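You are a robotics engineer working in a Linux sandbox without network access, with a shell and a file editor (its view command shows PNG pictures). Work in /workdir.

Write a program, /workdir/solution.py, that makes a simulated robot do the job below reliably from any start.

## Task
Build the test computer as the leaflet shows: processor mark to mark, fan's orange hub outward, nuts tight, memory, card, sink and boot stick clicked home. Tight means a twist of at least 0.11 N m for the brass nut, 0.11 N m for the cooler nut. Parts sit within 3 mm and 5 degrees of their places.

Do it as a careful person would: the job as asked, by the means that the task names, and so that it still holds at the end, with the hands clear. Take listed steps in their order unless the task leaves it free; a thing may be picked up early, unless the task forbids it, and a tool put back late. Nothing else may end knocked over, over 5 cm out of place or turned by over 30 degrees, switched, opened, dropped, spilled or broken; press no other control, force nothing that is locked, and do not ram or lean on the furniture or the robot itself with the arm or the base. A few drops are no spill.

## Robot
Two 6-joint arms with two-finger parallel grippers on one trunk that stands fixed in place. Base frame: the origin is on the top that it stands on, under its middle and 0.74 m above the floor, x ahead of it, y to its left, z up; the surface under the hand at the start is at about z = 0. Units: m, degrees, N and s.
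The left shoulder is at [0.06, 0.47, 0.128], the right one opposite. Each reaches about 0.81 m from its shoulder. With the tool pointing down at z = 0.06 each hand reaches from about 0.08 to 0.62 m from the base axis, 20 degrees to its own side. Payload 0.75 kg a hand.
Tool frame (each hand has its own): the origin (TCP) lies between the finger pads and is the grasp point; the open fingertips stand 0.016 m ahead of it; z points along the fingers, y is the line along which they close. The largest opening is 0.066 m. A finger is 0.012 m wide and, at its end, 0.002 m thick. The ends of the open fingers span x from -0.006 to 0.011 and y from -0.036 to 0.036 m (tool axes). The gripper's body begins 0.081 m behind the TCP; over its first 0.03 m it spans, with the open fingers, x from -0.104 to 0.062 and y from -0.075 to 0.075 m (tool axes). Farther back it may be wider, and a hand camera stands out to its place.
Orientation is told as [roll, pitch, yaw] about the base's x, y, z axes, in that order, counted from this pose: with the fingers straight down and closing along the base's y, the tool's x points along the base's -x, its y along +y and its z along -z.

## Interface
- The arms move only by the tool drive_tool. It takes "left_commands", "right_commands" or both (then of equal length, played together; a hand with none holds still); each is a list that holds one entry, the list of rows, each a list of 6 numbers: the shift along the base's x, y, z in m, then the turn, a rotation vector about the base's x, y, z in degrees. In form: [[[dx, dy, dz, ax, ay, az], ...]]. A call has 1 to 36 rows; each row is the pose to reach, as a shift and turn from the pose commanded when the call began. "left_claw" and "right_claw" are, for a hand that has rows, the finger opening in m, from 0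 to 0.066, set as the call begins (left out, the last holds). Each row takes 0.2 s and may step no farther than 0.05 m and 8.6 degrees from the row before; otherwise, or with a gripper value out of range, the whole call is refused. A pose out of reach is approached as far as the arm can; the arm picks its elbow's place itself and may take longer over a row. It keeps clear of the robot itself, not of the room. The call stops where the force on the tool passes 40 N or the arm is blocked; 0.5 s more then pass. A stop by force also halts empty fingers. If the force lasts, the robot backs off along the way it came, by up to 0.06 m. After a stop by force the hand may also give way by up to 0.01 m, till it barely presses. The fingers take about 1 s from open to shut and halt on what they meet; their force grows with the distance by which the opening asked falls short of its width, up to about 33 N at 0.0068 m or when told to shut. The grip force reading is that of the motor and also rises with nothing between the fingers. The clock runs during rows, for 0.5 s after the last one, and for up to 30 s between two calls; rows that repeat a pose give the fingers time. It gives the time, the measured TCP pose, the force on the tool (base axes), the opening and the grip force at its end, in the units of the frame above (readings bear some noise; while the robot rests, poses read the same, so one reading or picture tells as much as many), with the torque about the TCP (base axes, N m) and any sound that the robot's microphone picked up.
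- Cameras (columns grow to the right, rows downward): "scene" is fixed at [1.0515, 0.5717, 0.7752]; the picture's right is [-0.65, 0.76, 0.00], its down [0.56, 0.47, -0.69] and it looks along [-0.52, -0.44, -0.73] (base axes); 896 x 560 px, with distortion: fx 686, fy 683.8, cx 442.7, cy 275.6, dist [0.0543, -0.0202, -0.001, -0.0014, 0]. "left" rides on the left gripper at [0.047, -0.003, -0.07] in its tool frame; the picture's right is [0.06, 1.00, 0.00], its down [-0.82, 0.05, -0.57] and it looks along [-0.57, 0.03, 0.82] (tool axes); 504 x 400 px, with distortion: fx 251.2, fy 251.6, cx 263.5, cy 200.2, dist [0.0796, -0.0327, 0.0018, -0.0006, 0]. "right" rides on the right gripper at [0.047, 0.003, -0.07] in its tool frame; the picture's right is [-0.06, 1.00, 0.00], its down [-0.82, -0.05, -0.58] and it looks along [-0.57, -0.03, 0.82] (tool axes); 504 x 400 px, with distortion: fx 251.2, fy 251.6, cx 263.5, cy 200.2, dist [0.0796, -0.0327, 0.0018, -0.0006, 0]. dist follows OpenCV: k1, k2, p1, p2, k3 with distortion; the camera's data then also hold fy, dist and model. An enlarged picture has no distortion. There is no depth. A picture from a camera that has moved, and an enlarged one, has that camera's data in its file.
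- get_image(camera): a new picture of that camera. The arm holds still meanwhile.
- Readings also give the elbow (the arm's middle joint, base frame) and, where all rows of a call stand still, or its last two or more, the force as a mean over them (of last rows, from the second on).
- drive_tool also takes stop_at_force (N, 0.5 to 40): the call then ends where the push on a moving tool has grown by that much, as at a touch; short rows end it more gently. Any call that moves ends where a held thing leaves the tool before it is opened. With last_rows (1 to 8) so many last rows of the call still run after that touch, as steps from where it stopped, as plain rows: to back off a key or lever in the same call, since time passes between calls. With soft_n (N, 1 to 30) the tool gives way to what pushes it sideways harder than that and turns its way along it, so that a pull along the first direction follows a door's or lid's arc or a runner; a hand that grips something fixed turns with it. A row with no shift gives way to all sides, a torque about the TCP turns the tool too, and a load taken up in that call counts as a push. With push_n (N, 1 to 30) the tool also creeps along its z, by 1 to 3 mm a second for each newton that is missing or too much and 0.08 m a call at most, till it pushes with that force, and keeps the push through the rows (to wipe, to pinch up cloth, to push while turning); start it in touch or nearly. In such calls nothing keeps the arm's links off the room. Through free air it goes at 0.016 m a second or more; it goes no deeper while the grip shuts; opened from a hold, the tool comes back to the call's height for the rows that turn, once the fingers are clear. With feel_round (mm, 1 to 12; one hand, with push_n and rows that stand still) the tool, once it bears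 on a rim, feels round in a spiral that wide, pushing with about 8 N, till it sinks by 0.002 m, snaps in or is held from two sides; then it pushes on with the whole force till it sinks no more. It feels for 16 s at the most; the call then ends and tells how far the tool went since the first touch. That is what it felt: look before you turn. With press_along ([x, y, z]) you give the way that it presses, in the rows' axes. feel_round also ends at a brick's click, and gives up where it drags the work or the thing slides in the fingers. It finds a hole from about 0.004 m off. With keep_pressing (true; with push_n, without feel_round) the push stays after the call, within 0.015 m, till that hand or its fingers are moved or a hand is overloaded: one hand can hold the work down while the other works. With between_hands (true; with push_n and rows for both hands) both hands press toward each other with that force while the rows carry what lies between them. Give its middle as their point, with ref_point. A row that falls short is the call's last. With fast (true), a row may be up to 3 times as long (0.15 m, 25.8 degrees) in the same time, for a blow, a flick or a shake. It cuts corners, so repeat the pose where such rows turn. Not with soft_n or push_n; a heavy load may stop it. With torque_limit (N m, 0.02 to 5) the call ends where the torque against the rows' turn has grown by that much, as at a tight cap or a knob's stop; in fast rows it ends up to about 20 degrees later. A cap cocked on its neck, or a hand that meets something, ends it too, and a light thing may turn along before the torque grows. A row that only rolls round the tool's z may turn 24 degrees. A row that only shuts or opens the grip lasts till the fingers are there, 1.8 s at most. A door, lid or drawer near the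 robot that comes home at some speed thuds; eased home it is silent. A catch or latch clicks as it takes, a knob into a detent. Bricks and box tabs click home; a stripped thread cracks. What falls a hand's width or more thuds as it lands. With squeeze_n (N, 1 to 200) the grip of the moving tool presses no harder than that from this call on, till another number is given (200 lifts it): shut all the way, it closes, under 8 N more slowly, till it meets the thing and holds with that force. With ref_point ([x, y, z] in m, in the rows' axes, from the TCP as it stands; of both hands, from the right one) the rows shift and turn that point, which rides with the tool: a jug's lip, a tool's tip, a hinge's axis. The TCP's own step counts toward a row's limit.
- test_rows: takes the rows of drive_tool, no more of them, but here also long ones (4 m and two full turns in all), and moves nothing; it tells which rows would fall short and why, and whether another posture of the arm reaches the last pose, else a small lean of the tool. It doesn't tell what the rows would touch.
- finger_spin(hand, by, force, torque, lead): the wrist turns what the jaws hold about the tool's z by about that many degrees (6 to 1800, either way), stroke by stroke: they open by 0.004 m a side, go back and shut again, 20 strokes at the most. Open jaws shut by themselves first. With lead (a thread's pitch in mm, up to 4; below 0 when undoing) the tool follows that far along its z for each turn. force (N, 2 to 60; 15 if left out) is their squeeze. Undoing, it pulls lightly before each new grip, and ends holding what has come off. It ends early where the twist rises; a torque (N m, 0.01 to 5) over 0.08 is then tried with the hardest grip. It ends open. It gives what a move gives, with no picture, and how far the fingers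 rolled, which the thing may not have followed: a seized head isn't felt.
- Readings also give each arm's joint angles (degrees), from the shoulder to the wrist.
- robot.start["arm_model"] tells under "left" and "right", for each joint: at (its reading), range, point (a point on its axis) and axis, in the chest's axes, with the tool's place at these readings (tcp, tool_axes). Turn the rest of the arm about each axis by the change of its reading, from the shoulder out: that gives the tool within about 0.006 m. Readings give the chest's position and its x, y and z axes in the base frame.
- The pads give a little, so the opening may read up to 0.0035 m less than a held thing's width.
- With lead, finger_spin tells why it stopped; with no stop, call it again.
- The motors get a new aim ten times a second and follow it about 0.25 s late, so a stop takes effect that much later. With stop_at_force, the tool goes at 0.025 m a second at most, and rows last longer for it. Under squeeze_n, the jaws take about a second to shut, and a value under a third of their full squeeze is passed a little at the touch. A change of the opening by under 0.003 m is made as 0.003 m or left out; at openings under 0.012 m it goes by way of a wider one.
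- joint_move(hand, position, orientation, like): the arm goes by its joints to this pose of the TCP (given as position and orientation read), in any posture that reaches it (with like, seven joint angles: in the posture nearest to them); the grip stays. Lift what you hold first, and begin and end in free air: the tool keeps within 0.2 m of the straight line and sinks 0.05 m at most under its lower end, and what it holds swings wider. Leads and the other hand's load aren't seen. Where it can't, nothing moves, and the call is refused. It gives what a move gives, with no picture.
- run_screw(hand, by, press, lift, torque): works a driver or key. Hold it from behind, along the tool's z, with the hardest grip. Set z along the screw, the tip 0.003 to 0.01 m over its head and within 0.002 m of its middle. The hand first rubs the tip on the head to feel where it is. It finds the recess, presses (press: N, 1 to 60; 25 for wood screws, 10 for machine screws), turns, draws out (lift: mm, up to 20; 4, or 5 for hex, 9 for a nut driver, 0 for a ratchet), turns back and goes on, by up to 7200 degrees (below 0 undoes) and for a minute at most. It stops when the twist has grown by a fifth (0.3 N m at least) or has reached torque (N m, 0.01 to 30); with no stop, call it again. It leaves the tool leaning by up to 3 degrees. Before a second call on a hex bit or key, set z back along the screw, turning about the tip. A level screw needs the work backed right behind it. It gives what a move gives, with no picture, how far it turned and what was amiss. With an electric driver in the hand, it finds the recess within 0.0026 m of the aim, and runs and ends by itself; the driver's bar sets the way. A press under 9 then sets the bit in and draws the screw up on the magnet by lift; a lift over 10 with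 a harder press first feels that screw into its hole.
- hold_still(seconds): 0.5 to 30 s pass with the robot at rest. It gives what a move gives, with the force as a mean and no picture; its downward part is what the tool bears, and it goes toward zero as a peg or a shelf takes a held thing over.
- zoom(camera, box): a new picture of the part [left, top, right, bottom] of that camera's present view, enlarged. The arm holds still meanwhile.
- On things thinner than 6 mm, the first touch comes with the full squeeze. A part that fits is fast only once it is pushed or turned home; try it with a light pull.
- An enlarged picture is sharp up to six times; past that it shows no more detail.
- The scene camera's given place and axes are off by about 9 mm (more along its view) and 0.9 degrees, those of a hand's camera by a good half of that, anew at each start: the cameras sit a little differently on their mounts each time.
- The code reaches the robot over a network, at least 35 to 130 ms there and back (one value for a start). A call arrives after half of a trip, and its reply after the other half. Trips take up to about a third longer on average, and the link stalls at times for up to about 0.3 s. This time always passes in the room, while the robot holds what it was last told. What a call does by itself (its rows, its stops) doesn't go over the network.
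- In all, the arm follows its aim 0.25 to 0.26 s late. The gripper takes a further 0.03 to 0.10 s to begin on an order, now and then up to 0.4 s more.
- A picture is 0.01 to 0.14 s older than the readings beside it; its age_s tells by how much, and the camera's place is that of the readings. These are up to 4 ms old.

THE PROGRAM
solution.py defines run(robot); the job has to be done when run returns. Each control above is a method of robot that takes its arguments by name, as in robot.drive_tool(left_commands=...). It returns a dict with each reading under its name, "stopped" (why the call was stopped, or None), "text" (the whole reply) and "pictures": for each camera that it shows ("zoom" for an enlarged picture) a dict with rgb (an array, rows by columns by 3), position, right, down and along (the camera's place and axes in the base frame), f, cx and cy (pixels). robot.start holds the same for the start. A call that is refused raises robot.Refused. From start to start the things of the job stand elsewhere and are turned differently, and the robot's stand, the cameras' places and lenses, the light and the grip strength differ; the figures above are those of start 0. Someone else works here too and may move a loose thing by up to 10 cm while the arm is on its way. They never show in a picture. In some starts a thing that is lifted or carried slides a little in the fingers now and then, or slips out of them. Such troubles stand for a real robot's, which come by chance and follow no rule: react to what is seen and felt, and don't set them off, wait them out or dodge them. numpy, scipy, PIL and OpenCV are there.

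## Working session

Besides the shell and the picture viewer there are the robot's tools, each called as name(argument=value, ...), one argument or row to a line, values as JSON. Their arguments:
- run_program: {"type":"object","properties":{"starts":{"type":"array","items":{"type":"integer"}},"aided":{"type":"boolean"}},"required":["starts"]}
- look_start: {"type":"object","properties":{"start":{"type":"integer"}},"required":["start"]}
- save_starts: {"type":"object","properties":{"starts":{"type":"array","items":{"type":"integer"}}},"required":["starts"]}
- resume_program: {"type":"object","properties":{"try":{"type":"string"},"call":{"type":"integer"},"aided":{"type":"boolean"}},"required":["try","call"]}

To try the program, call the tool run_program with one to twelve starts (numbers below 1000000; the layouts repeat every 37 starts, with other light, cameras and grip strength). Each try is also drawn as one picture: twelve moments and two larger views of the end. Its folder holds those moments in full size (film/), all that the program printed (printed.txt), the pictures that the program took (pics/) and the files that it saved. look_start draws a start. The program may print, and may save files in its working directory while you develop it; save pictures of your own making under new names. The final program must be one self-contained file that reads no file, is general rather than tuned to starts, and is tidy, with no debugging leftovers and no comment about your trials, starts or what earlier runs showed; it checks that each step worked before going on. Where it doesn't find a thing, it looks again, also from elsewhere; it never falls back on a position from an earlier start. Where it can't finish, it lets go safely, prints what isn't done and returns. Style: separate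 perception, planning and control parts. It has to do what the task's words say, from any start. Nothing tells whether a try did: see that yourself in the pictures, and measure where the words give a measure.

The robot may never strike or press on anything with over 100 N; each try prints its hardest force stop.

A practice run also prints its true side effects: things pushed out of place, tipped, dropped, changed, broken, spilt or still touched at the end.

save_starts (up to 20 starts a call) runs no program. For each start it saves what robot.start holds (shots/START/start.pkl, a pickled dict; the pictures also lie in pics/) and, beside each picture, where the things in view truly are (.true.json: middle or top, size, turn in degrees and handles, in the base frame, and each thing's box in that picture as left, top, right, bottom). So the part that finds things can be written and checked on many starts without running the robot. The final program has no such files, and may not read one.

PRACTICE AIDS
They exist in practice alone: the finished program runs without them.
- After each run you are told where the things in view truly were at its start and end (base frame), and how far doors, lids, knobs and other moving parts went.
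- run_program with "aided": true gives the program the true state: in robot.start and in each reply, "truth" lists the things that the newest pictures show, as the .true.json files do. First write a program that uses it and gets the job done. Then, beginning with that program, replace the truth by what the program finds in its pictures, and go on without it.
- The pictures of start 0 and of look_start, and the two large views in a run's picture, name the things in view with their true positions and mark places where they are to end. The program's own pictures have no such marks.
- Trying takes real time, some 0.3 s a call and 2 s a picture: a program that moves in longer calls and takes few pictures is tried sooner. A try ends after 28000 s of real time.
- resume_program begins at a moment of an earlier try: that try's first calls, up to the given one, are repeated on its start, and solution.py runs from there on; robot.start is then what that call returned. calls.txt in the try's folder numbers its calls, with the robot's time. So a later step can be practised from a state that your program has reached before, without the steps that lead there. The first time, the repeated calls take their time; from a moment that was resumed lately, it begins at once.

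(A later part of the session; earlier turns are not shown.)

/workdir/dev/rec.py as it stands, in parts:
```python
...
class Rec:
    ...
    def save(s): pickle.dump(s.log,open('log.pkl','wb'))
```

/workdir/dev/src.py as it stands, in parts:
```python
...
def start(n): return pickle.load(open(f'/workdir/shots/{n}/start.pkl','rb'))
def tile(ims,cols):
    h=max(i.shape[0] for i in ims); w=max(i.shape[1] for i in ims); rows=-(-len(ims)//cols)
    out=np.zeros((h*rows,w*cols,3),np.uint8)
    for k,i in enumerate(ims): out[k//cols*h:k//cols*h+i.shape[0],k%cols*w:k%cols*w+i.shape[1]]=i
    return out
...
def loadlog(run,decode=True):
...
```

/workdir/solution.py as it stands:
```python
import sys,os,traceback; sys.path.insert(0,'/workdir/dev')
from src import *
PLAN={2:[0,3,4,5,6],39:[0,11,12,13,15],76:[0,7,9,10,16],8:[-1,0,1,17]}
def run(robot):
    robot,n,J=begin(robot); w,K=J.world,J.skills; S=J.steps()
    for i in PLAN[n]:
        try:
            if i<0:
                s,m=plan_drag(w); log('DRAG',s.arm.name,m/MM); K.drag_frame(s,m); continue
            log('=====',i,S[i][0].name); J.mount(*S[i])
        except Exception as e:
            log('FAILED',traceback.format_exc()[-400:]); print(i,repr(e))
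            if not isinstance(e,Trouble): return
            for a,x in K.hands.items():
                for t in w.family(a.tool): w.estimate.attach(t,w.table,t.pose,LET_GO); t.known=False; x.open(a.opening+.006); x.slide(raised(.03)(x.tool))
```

View /workdir/pics/t.png

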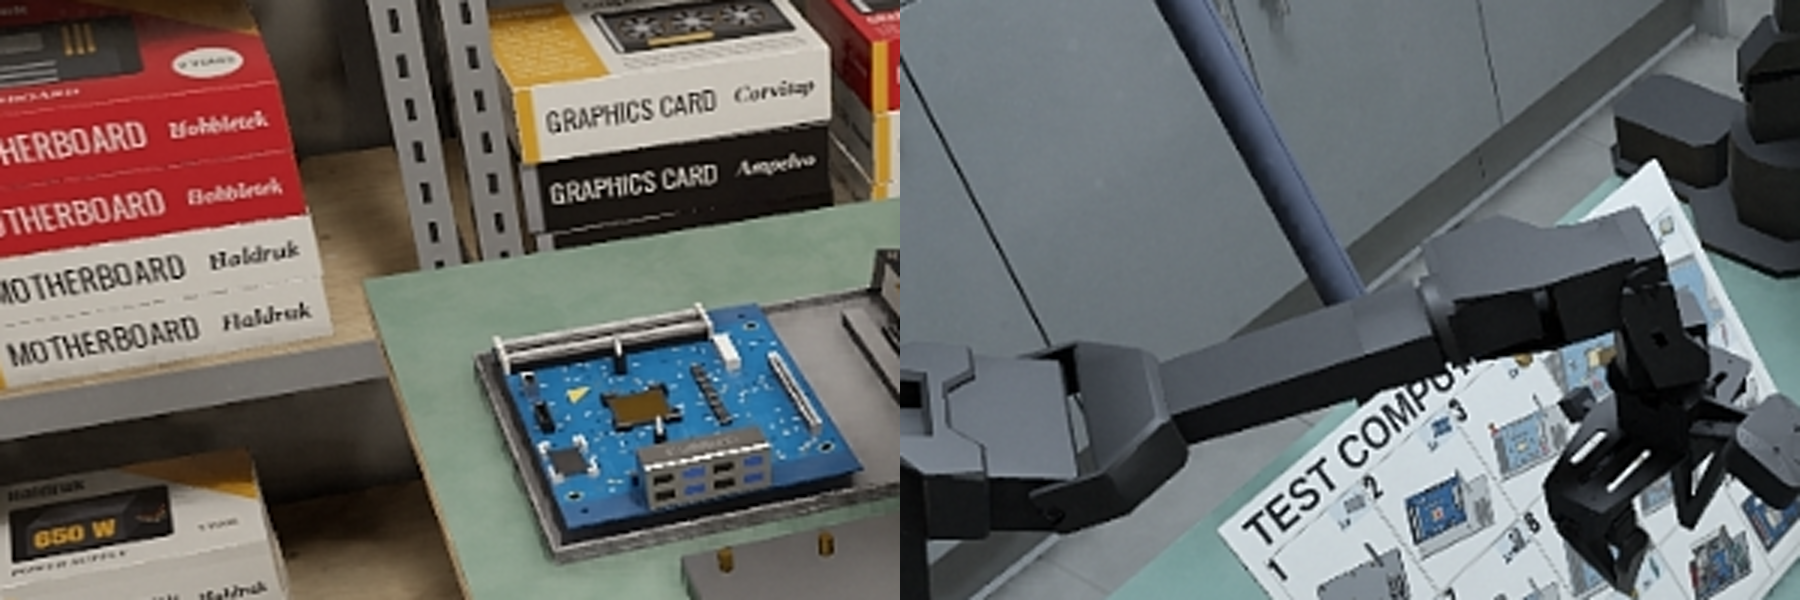

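```bash
cd /workdir; ./py - <<'E'
from src import *
L=loadlog('010_start1')
ims=[cv2.resize(L[i][2]['pictures']['zoom']['rgb'],(640,400)) for i in (5,7,16,18,20)]+[cv2.resize(start(14)['pictures']['scene']['rgb'],(640,400))]
save(tile(ims,3),'t')
for n in range(20): print(n,np.round(start(n)['pictures']['scene']['position'],2),end='; ')
E
```

```text
0 [1.05 0.57 0.78]; 1 [0.74 0.7  0.69]; 2 [0.78 0.68 0.78]; 3 [1.04 0.62 1.06]; 4 [0.86 0.07 1.26]; 5 [0.83 0.08 1.23]; 6 [0.98 0.93 0.88]; 7 [ 0.92 -0.06  1.05]; 8 [1.01 0.65 0.79]; 9 [ 0.8  -0.15  1.23]; 10 [0.99 0.6  0.67]; 11 [1.05 0.69 1.02]; 12 [0.86 0.24 1.25]; 13 [1.09 0.67 1.03]; 14 [ 0.8  -0.63  0.93]; 15 [ 0.86 -0.09  1.06]; 16 [ 0.77 -0.54  0.94]; 17 [ 0.82 -0.12  1.22]; 18 [0.96 1.03 0.71]; 19 [ 0.82 -0.12  1.24]; 
```

View /workdir/pics/t.png

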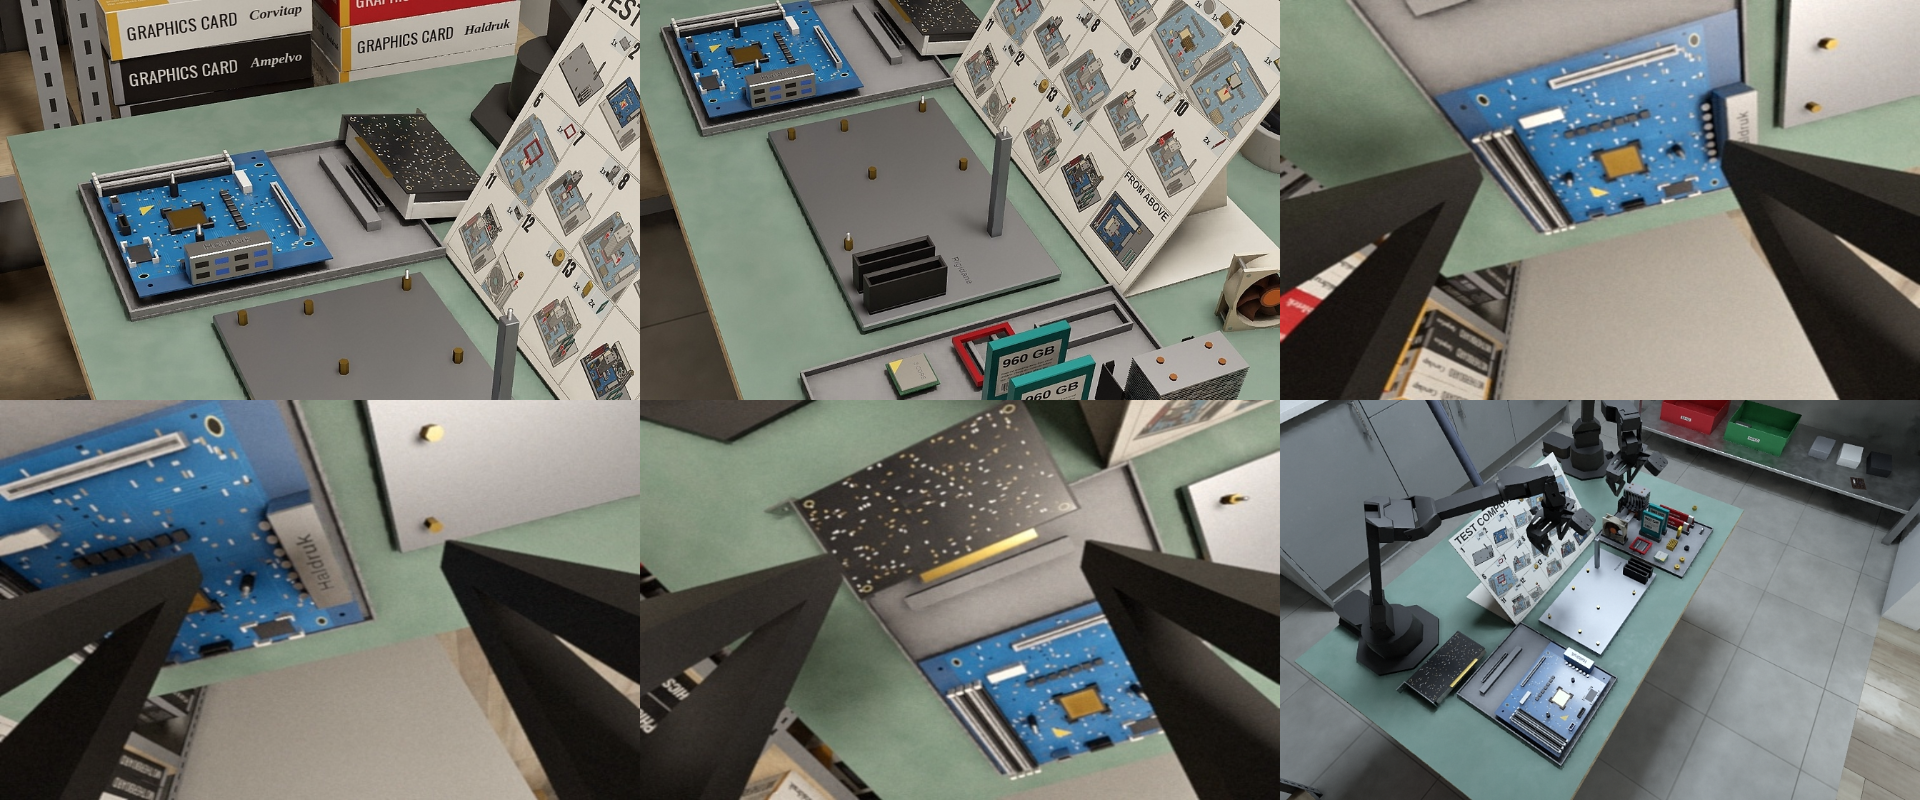

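```bash
cd /workdir
sed -n 1,45p runs/010_start1/solution.py; grep -h "lifted" -B1 runs/013_start39/log.txt | grep -v '#' | cut -c1-70 | head -20
```

```text
import sys,os; sys.path.insert(0,'/workdir/dev')
from src import *
def run(robot):
    robot=Rec(robot); os.makedirs('ov',exist_ok=True)
    try: go(robot)
    finally: robot.save()
def go(robot):
    w=World(robot.start); eyes=Eyes(robot,w); label(w,eyes); H={h:Hand(robot,w,a) for h,a in w.arms.items()}; snaps={}
    P=robot.start['pictures']
    eyes.measure(View(P['scene'],w.scene),w.table,eyes.fixtures(),effort=4)
    for h,a in w.arms.items(): eyes.measure_fingers(View(P[h],a.camera),a,2)
    for h,x in H.items(): x.travel(rest_pose(x.arm))
    print('t',robot.t)
    def snap(tag): snaps[robot.n]=(tag,dump(w,H,None)); pickle.dump(snaps,open('snaps.pkl','wb'))
    for ys in ((-480,-150),(150,520),(-180,180)):
        v=eyes.view('scene',box((-290,200),ys,(0,60),None).corners*MM); eyes.measure(v,w.table,eyes.fixtures()); snap('scene')
    for h,x in H.items():
        a=x.arm
        for p,d,b in (((30,320,0),.3,None),((60,200,0),.22,None),((-150,320,0),.28,None)):
            T=lookout(w,a,np.array(p)*[1,a.side,1]*MM,d,b); x.travel(T); print(h,'miss',x.miss(T,T[:3,3])[:3]/MM)
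            v=eyes.view(h); eyes.measure_fingers(v,a); eyes.measure(v,w.table,eyes.fixtures(),effort=3); snap(h)
        print(h,'offsets',a.linkage.offsets/DEG,'t',robot.t)
        x.travel(rest_pose(a))
    if robot.start['right_position'][0]>.29 or abs(robot.start['left_position'][0]-.4075)>.001: return
    x=H['left']; a=x.arm
    for ln in (0,45):
      for yaw in range(-150,151,50):
        T=pose(rot(Z*-70*DEG)@rot(Y*-ln*DEG)@rot(Z*yaw*DEG)@DOWN,[-.02,.08,.24] if ln else [0,.2,.24])
        if posture_cost(a,T)==np.inf: continue
        x.travel(T,0.03); v=eyes.view('scene',carry(x.tool,box((-70,70),(-70,70),(-130,20),None).corners*MM)); snap('grip')
    for i in range(6):
        T=shift(np.random.normal(size=3)*.002)@T; W=np.array([1,1,.5,.02,.02,.02]); n=robot.n
        print('settle %.2f'%(x.settle(T,T[:3,3],W,.4*MM)/MM),robot.n-n)
    print(x.learnt.T/DEG)
[23 42] grip main board 44.2 44.5 33.2
[24 43] lifted [-0.48  0.02 -9.2 ] 44.2
--
[48 70] grip memory stick 5.5 6.6 32.9
[49 71] lifted [-0.59  0.81 -4.6 ] 5.5
--
[112 152] grip memory stick 5.5 6.6 33.2
[113 154] lifted [ 0.41  0.81 -4.2 ] 5.5
--
[176 231] grip video card 30.4 30.8 33.2
[177 233] lifted [ 0.32 -0.59 -8.1 ] 30.4
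--
[255 305] grip boot stick 7.8 9.1 33.0
[256 306] lifted [ 0.11  0.91 -4.2 ] 7.8
```

```bash
cd /workdir && wc -l src/*.py dev/*.py && cat solution.py
```

```text
   216 src/a_geometry.py
   217 src/b_models.py
   109 src/b_parts.py
   353 src/c_vision.py
    77 src/d_kinematics.py
   222 src/e_estimate.py
    90 src/f_eyes.py
   457 src/g_planning.py
   210 src/h_control.py
   278 src/i_skills.py
    62 src/j_job.py
    45 dev/ba.py
    26 dev/feas.py
    21 dev/fing.py
    12 dev/he.py
    26 dev/kin.py
    35 dev/lib.py
    86 dev/mfit.py
    42 dev/model0.py
    18 dev/model1.py
    56 dev/model2.py
    18 dev/mosaic.py
     9 dev/rec.py
    21 dev/servo.py
    19 dev/servo2.py
   106 dev/src.py
  2831 total
import sys,os,traceback; sys.path.insert(0,'/workdir/dev')
from src import *
PLAN={2:[0,3,4,5,6],39:[0,11,12,13,15],76:[0,7,9,10,16],8:[-1,0,1,17]}
def run(robot):
    robot,n,J=begin(robot); w,K=J.world,J.skills; S=J.steps()
    for i in PLAN[n]:
        try:
            if i<0:
                s,m=plan_drag(w); log('DRAG',s.arm.name,m/MM); K.drag_frame(s,m); continue
            log('=====',i,S[i][0].name); J.mount(*S[i])
        except Exception as e:
            log('FAILED',traceback.format_exc()[-400:]); print(i,repr(e))
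            if not isinstance(e,Trouble): return
            for a,x in K.hands.items():
                for t in w.family(a.tool): w.estimate.attach(t,w.table,t.pose,LET_GO); t.known=False; x.open(a.opening+.006); x.slide(raised(.03)(x.tool))
```

```bash
cd /workdir && cat src/i_skills.py src/j_job.py
```

```text
# ======================================================================================
# Control: taking, passing, setting in, pressing and screwing
# ======================================================================================

GRIPPED = spread((0.7, 0.4, 0.7), (1.2, 2.0, 1.2))
SLIPPED = spread((0.4, 0.1, 0.4), (0.3, 1.0, 0.3))
SLID = spread((4, 0.3, 4), (1, 7, 1))
JOSTLED = spread((0.5, 0.5, 0.05), (0.02, 0.02, 0.2))
LET_GO = spread(0.8, 1.2)
ASTRAY = spread((3, 3, 2), (4, 4, 6))
PECKS = [(0, 0), (0, 0)] + [(radius * np.cos(turn), radius * np.sin(turn)) for radius, count in ((0.7, 4), (1.3, 6))
                            for turn in 2 * np.pi * (np.arange(count) + radius) / count]
THREAD_PITCH = 0.7 * MM


class Missing(Trouble):
    """A part isn't where it was thought to be."""


def weights_for(kind, height=1.0):
    """How much the shifts and turns of a part's foot matter as it is set in."""
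    half = (kind.shape.high - kind.shape.low) / 2
    tilts = np.maximum(0.5 * half[1::-1], 0.02)
    return np.r_[1, 1, height, tilts, 0.008 if len(kind.alike) > 4 else half[:2].max()]


class Skills:
    def __init__(self, robot, world, eyes):
        self.world, self.eyes, self.estimate = world, eyes, world.estimate
        self.hands = {arm: Hand(robot, world, arm) for arm in world.arms.values()}

    def rest(self, arm):
        if np.linalg.norm(arm.tool.pose[:3, 3] - rest_pose(arm)[:3, 3]) > 0.03:
            self.hands[arm].travel(rest_pose(arm))

    def use(self, arm):
        """An arm's hand, once the other arm has made room."""
        self.rest(self.world.other(arm))
        return self.hands[arm]

    def in_hand(self, part, doubt):
        """A covariance given at the pads and in the tool's axes, as one of a held part's errors."""
        tool = inverse(part.local)
        return restated(doubt, tool[:3, :3], carry(tool, PAD))

    def tool_for(self, part, place):
        return place @ inverse(part.local)

    def grip(self, hand, part, stance):
        """Shut the fingers on a part. They centre it and square it."""
        opening = hand.shut()
        note("grip", part.name, opening / MM, stance.width / MM, hand.reply[hand.name + "_grip_force"])
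        if not max(stance.width - 4 * MM, MM) < opening < stance.width + 5 * MM:
            hand.open(opened(stance.width, TAKING))
            hand.slide(backed(hand.tool, 0.03))
            raise Missing(f"the fingers missed the {part.name}")
        off = inverse(hand.tool) @ part.pose @ stance.grasp
        step = np.r_[carry(off, PAD) - PAD, rotvec(off)] * [1, 0, 1, 0, 1, 0]
        self.estimate.attach(part, hand.arm.tool, motion(step, PAD) @ inverse(stance.grasp), spread(0, 0))
        self.estimate.loosen(part, self.in_hand(part, GRIPPED))
        hand.load, hand.held_width, part.moved = part.kind.weight, opening, True

    def check_held(self, hand, part):
        """See how a part sits in the hand."""
        for camera, slack, effort in ((hand.name, SLIPPED, 2), (hand.name, SLID, 3), ("scene", SLID, 3)):
            if self.eyes.inspect(camera, part, None, self.in_hand(part, slack), effort=effort)[1]:
                return
        note("UNSEEN in hand", part.name)

    def straddle(self, hand, part, stance):
        """Bring the open fingers round a part from above."""
        top = carry(part.pose, part.shape.corners)[:, 2].max()
        rise = min(max(top - carry(stance.tool, PAD)[2], 0), 0.025) + 7 * MM
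        hand.travel(raised(rise + 9 * MM)(stance.tool), opened(stance.width, TAKING))
        if not self.eyes.confirm(hand.name, part):
            raise Missing(f"the {part.name} isn't where it was")
        target = part.pose @ stance.grasp
        hand.settle(raised(rise)(target), 1.2 * MM, weights=EVEN * [1, 1, 0.4, 1, 1, 1])
        hand.nudge(raised(MM)(target))
        left = hand.settle(target, 0.5 * MM, carry(target, PAD), tries=3)
        note("at grasp", left / MM, hand.force)

    def take(self, part, stance):
        hand = self.use(stance.arm)
        self.straddle(hand, part, stance)
        self.grip(hand, part, stance)
        hand.slide(raised(0.03)(hand.tool))
        note("lifted", hand.force, hand.arm.opening / MM)
        self.check_held(hand, part)

    def pass_over(self, part, giving, taking):
        """One hand holds a part out and the other takes it."""
        giver, taker = self.use(giving.arm), self.hands[taking.arm]
        giver.travel(self.tool_for(part, giving.place))
        self.check_held(giver, part)
        taker.travel(backed(part.pose @ taking.grasp, 0.04), opened(taking.width, TAKING))
        for distance in (0.02, 0.0):
            self.eyes.inspect(taker.name, part, None, effort=2)
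            target = backed(part.pose @ taking.grasp, distance)
            left = taker.settle(target, 0.8 * MM, carry(target, PAD))
            note("meet", left / MM, taker.force, giver.force)
        self.grip(taker, part, taking)
        giver.open(opened(giving.width, LEAVING))
        giver.slide(backed(giver.tool, 0.05))
        self.check_held(taker, part)

    def offset(self, part, seat):
        """How far a part's foot is from its seat."""
        return part.pose[:3, 3] - seat.pose[:3, 3]

    def sight(self, hand, part, seat, cameras=2):
        """Look from the hand and from the scene camera how a held part stands to its seat."""
        self.estimate.loosen(self.world.frame, JOSTLED)
        self.estimate.loosen(part, self.in_hand(part, SLIPPED))
        seen = np.array([self.eyes.inspect(camera, part, seat.base, places=[seat.pose])
                         for camera in (hand.name, "scene")[:cameras]])
        if not seen[:, 1].any():
            self.check_held(hand, part)
        note("sight", seen.ravel() * 1, dd(seat.pose, part.pose))
        return seen[:, 0].any()

    def lower(self, hand, part, seat, height, force, aside=np.zeros(3)):
        """Go down to a height above the seat, or press with a force on what is met before."""
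        target = self.tool_for(part, shift(aside + Z * height) @ seat.pose)
        hand.nudge(target, part.pose[:3, 3], weights_for(part.kind), -Z * force)
        note("lower", height / MM, force, dd(seat.pose, part.pose), hand.force)
        return self.offset(part, seat)[2]

    def hover(self, hand, part, seat, height, aside=np.zeros(3), tolerance=0.3 * MM):
        place = shift(aside + Z * height) @ seat.pose
        return hand.settle(self.tool_for(part, place), tolerance, place[:3, 3], weights_for(part.kind, 0.3))

    def let_go(self, hand, part, base, width):
        self.estimate.attach(part, base, inverse(base.pose) @ part.pose, LET_GO)
        hand.open(opened(width, LEAVING))
        hand.slide(raised(0.028)(hand.tool))

    def set_down(self, part, stance):
        """Stand a held part on the frame or on the board for a while."""
        hand, frame = self.use(stance.arm), self.world.frame
        base = self.world.board if self.world.board.parent is frame else frame
        seat = Seat(base, inverse(base.pose) @ stance.place)
        hand.travel(self.tool_for(part, raised(14 * MM)(seat.pose)))
        self.sight(hand, part, seat, 1)
        self.hover(hand, part, seat, 3 * MM, tolerance=MM)
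        self.lower(hand, part, seat, -0.5 * MM, 1.5)
        self.let_go(hand, part, base, stance.width)
        self.estimate.attach(part, base, upright(part.local, seat.local), LET_GO)

    def enter(self, hand, part, seat):
        """Feel a held part into the mouth of its seat, trying ever farther round the place that the cameras give."""
        entry = part.kind.depth * MM
        inside = entry - min(2.5 * MM, 0.6 * entry)
        for attempt, peck in enumerate(PECKS):
            aside = np.r_[peck, 0] * MM
            if attempt in (1, 6):
                self.sight(hand, part, seat)
            left = self.hover(hand, part, seat, entry + 1.5 * MM, aside)
            note("peck", attempt, left / MM)
            for force in (1, 5):
                if self.lower(hand, part, seat, max(entry - 4 * MM, -MM), force, aside) < inside:
                    return
            hand.nudge(self.tool_for(part, shift(aside + Z * (entry + 2.5 * MM)) @ seat.pose))
        raise Trouble(f"the {part.name} doesn't go into its place")

    def set_in(self, part, seat, stance):
        """Put a held part into its seat and let go of it. Tells whether it clicked."""
        hand, kind = self.use(stance.arm), part.kind
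        entry, bottom, aside = kind.depth * MM, kind.let_go * MM, seat.pose[:3, :3] @ kind.aside * MM
        hand.travel(self.tool_for(part, shift(aside + Z * (entry + 14 * MM)) @ seat.pose))
        if not self.sight(hand, part, seat):
            raise Trouble(f"the place for the {part.name} isn't seen")
        self.hover(hand, part, seat, entry + 4 * MM, aside / 3, MM)
        self.sight(hand, part, seat)
        self.enter(hand, part, seat)
        hand.heard = ""
        for _ in range(3):
            if self.offset(part, seat)[2] > bottom + 4 * MM:
                self.lower(hand, part, seat, bottom + 2 * MM, 2)
        self.lower(hand, part, seat, bottom - 0.5 * MM, 0 if kind.let_go else 4)
        clicked = kind.clicks and self.push_home(hand, part.pose[:3, 3], 24)
        self.let_go(hand, part, seat.base, stance.width)
        return clicked

    def push_home(self, hand, point, most):
        """Push straight down ever harder until a click is heard, or the hand sinks because something slides."""
        start = hand.tool
        for force in range(8, most + 1, 4):
            if "snap" in hand.heard or "click" in hand.heard or start[2, 3] - hand.tool[2, 3] > 5 * MM:
                break
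            hand.nudge(raised(hand.tool[2, 3] - start[2, 3] - MM)(start), point, push=-Z * force)
            note("push", force, dd(start, hand.tool), hand.force)
        return "snap" in hand.heard or "click" in hand.heard

    def press(self, part, stance):
        """Press a part home with the tips of the shut fingers. Tells whether it clicked."""
        hand = self.use(stance.arm)
        hand.travel(raised(14 * MM)(stance.tool), 0)
        self.eyes.confirm(hand.name, part)
        target = part.pose @ stance.grasp
        hand.settle(raised(2.5 * MM)(target), 0.6 * MM)
        hand.heard = ""
        hand.nudge(raised(-MM)(target), push=-3 * Z)
        clicked = self.push_home(hand, carry(hand.tool, PAD), 36 if part.kind.clicks else 8)
        hand.slide(raised(0.025)(hand.tool))
        return clicked

    def screw(self, nut, seat, stance, angle):
        """Run a nut down its stud stroke by stroke, and go on until the hardest grip slips on it."""
        hand = self.use(stance.arm)
        turned = inverse(seat.pose) @ stance.place
        height = self.offset(nut, seat)[2]
        self.estimate.attach(nut, seat.base, raised(height)(seat.local @ turned), spread((0.3, 0.3, 0.5), 0.5))
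        self.straddle(hand, nut, replace(stance, place=nut.pose))
        strokes = int(np.ceil(400 * DEG / angle))
        free, slips = [], 0
        for batch in range(14):
            start = height
            for stroke in range(strokes):
                twist = self.stroke(hand, nut, stance, angle, height < 1.2 * MM)
                firm = height < 1.2 * MM and len(free) > 2 and twist - np.median(free) > 0.07 * -stance.tool[2, 2]
                slips = slips + 1 if firm else 0
                free += [] if height < 1.2 * MM else [twist]
                note("stroke", height / MM, twist, firm, hand.force)
                height = max(height - THREAD_PITCH * angle / (360 * DEG), 0)
                nut.local = raised(height)(seat.local @ turned)
                if slips * angle > 90 * DEG and slips >= 3:
                    break
                self.stroke_back(hand, nut, stance, angle)
            self.estimate.attach(nut, seat.base, nut.local, spread((0.3, 0.3, 0.7), 0.5))
            if slips * angle > 90 * DEG and slips >= 3:
                hand.open(opened(stance.width, LEAVING))
                hand.slide(raised(0.028)(hand.tool))
                return
            if not self.eyes.confirm(hand.name, nut, spread(0, 0)):
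                hand.slide(raised(0.028)(hand.tool))
                raise Missing(f"the {nut.name} isn't on its stud")
            height = self.offset(nut, seat)[2]
            note("NUT", start / MM, height / MM, dd(seat.pose, nut.pose))
            nut.local = raised(height)(seat.local @ turned)
        hand.slide(raised(0.028)(hand.tool))
        raise Trouble(f"the {nut.name} doesn't come tight")

    def arc(self, nut, stance, angle):
        tools = [nut.pose @ pose(rot(-Z * turn)) @ stance.grasp for turn in np.linspace(0, angle, int(angle / (7 * DEG)) + 2)]
        return np.array(tools)

    def stroke(self, hand, nut, stance, angle, late):
        """Grip and turn clockwise; tells the twist on the wrist at the end."""
        path = hand.arm.joints_for(raised(-0.7 * MM)(self.arc(nut, stance, angle)))[0]
        hand.follow(path, stance.width - 9 * MM, shortest=44 * MM, free=False, before=1, after=2 if late else 0)
        if hand.arm.opening < stance.width - 4 * MM:
            hand.open(opened(stance.width, LEAVING))
            hand.slide(raised(0.028)(hand.tool))
            raise Missing(f"the {nut.name} isn't on its stud")
        return -hand.twist

    def stroke_back(self, hand, nut, stance, angle):
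        path = hand.arm.joints_for(self.arc(nut, stance, angle)[::-1])[0]
        hand.follow(path, opened(stance.width, LEAVING), shortest=44 * MM, before=2)

    def drag_frame(self, stance, move):
        """Pull the frame over the table by one of its standoffs."""
        hand, frame = self.use(stance.arm), self.world.frame
        hand.travel(raised(0.025)(stance.tool), opened(stance.width, 2 * TAKING))
        self.eyes.measure(self.eyes.view(hand.name), frame, slack=JOSTLED)
        target = frame.pose @ stance.grasp
        hand.settle(target, MM)
        hand.shut()
        start = hand.tool[:3, 3]
        hand.haul(shift(move) @ hand.tool)
        frame.local = shift((hand.tool[:3, 3] - start) * [1, 1, 0]) @ frame.local
        hand.open(opened(stance.width, 2 * TAKING))
        hand.slide(raised(0.04)(hand.tool))
        self.estimate.loosen(frame, restated(spread((2, 2, 0.05), (0.02, 0.02, 2)), np.eye(3), carry(stance.grasp, PAD)))
        for camera in ("scene", hand.name):
            self.eyes.measure(self.eyes.view(camera, carry(frame.pose, frame.shape.corners)), frame, effort=3)
        note("frame", dd(at(), frame.local))
# ======================================================================================
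# The job, step by step as the leaflet shows it
# ======================================================================================


class Job:
    def __init__(self, robot):
        self.world = World(robot.start)
        self.eyes = Eyes(robot, self.world)
        self.skills = Skills(robot, self.world, self.eyes)

    def steps(self):
        world = self.world
        frame, board = world.frame, world.board
        return ([(board, Seat(frame, at(0, -42, 25.6)))]
                + [(nut, Seat(frame, at(*spot, 25.6))) for nut, spot in zip(world.brass_nuts, BOARD_STUDS)]
                + [(world.coin, Seat(board, at(83, -5, 1.5))), (world.sink, Seat(board, at(79, 45, 1.15))),
                   (world.processor, Seat(board, at(20, 0, 2.75))), (world.contact_frame, Seat(board, at(20, 0, 0))),
                   (world.cooler, Seat(board, at(20, 0, 7.4)))]
                + [(nut, Seat(board, at(*spot, 18.4))) for nut, spot in zip(world.cooler_nuts, COOLER_STUDS)]
                + [(world.fan, Seat(world.cooler, at(0, -33, 27)))]
                + [(stick, Seat(board, at(*MEMORY_SLOTS[slot], 1.5))) for stick, slot in zip(world.memory, (2, 0))]
                + [(world.card, Seat(board, at(-80, 20, 2))), (world.brass_nuts[2], Seat(frame, at(*POST, 139.6))),
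                   (world.boot_stick, Seat(board, at(83, -45.5, 2)))]
                + [(drive, Seat(frame, at(*bay, 14))) for drive, bay in zip(world.drives, BAYS)])

    def bring(self, part, seat):
        """Carry a part to its seat, by way of the other hand or of a place to stand if need be."""
        world, skills = self.world, self.skills
        for _ in range(5):
            route = plan_route(world, part, seat)
            note("ROUTE", part.name, [(s.arm.name[0], round(s.cost), round(np.degrees(np.arccos(-s.tool[2, 2])))) for s in route.stances], route.in_air)
            first, second, last = route.stances[0], route.stances[1], route.stances[-1]
            if not world.holder(part):
                skills.take(part, first)
            if route.in_air:
                skills.pass_over(part, second, route.stances[2])
            elif last is not second:
                skills.set_down(part, second)
                continue
            seat = Seat(seat.base, inverse(seat.base.pose) @ last.place)
            return seat, skills.set_in(part, seat, last)
        raise Trouble(f"the {part.name} doesn't get nearer to its place")

    def mount(self, part, seat):
        world, skills = self.world, self.skills
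        seat, clicked = self.bring(part, seat)
        arm = min(world.arms.values(), key=lambda arm: np.linalg.norm(arm.tool.pose[:3, 3] - part.middle))
        for camera in (arm.name, "scene"):
            self.eyes.confirm(camera, part, spread(0, 0))
        note("PLACED", part.name, clicked, dd(seat.pose, part.pose))
        if part.kind.clicks and not clicked:
            clicked = skills.press(part, plan_press(world, part))
            self.eyes.confirm("scene", part, LET_GO)
            note("PRESSED", part.name, clicked, dd(seat.pose, part.pose))
        if part.kind.screws:
            stance, angle = plan_stroke(world, part, seat)
            note("STROKE", stance.arm.name, angle / DEG, np.degrees(np.arccos(-stance.tool[2, 2])))
            skills.screw(part, seat, stance, angle)
            for camera in (stance.arm.name, "scene"):
                self.eyes.confirm(camera, part, spread(0, 0))
            note("SCREWED", part.name, dd(seat.pose, part.pose))
```

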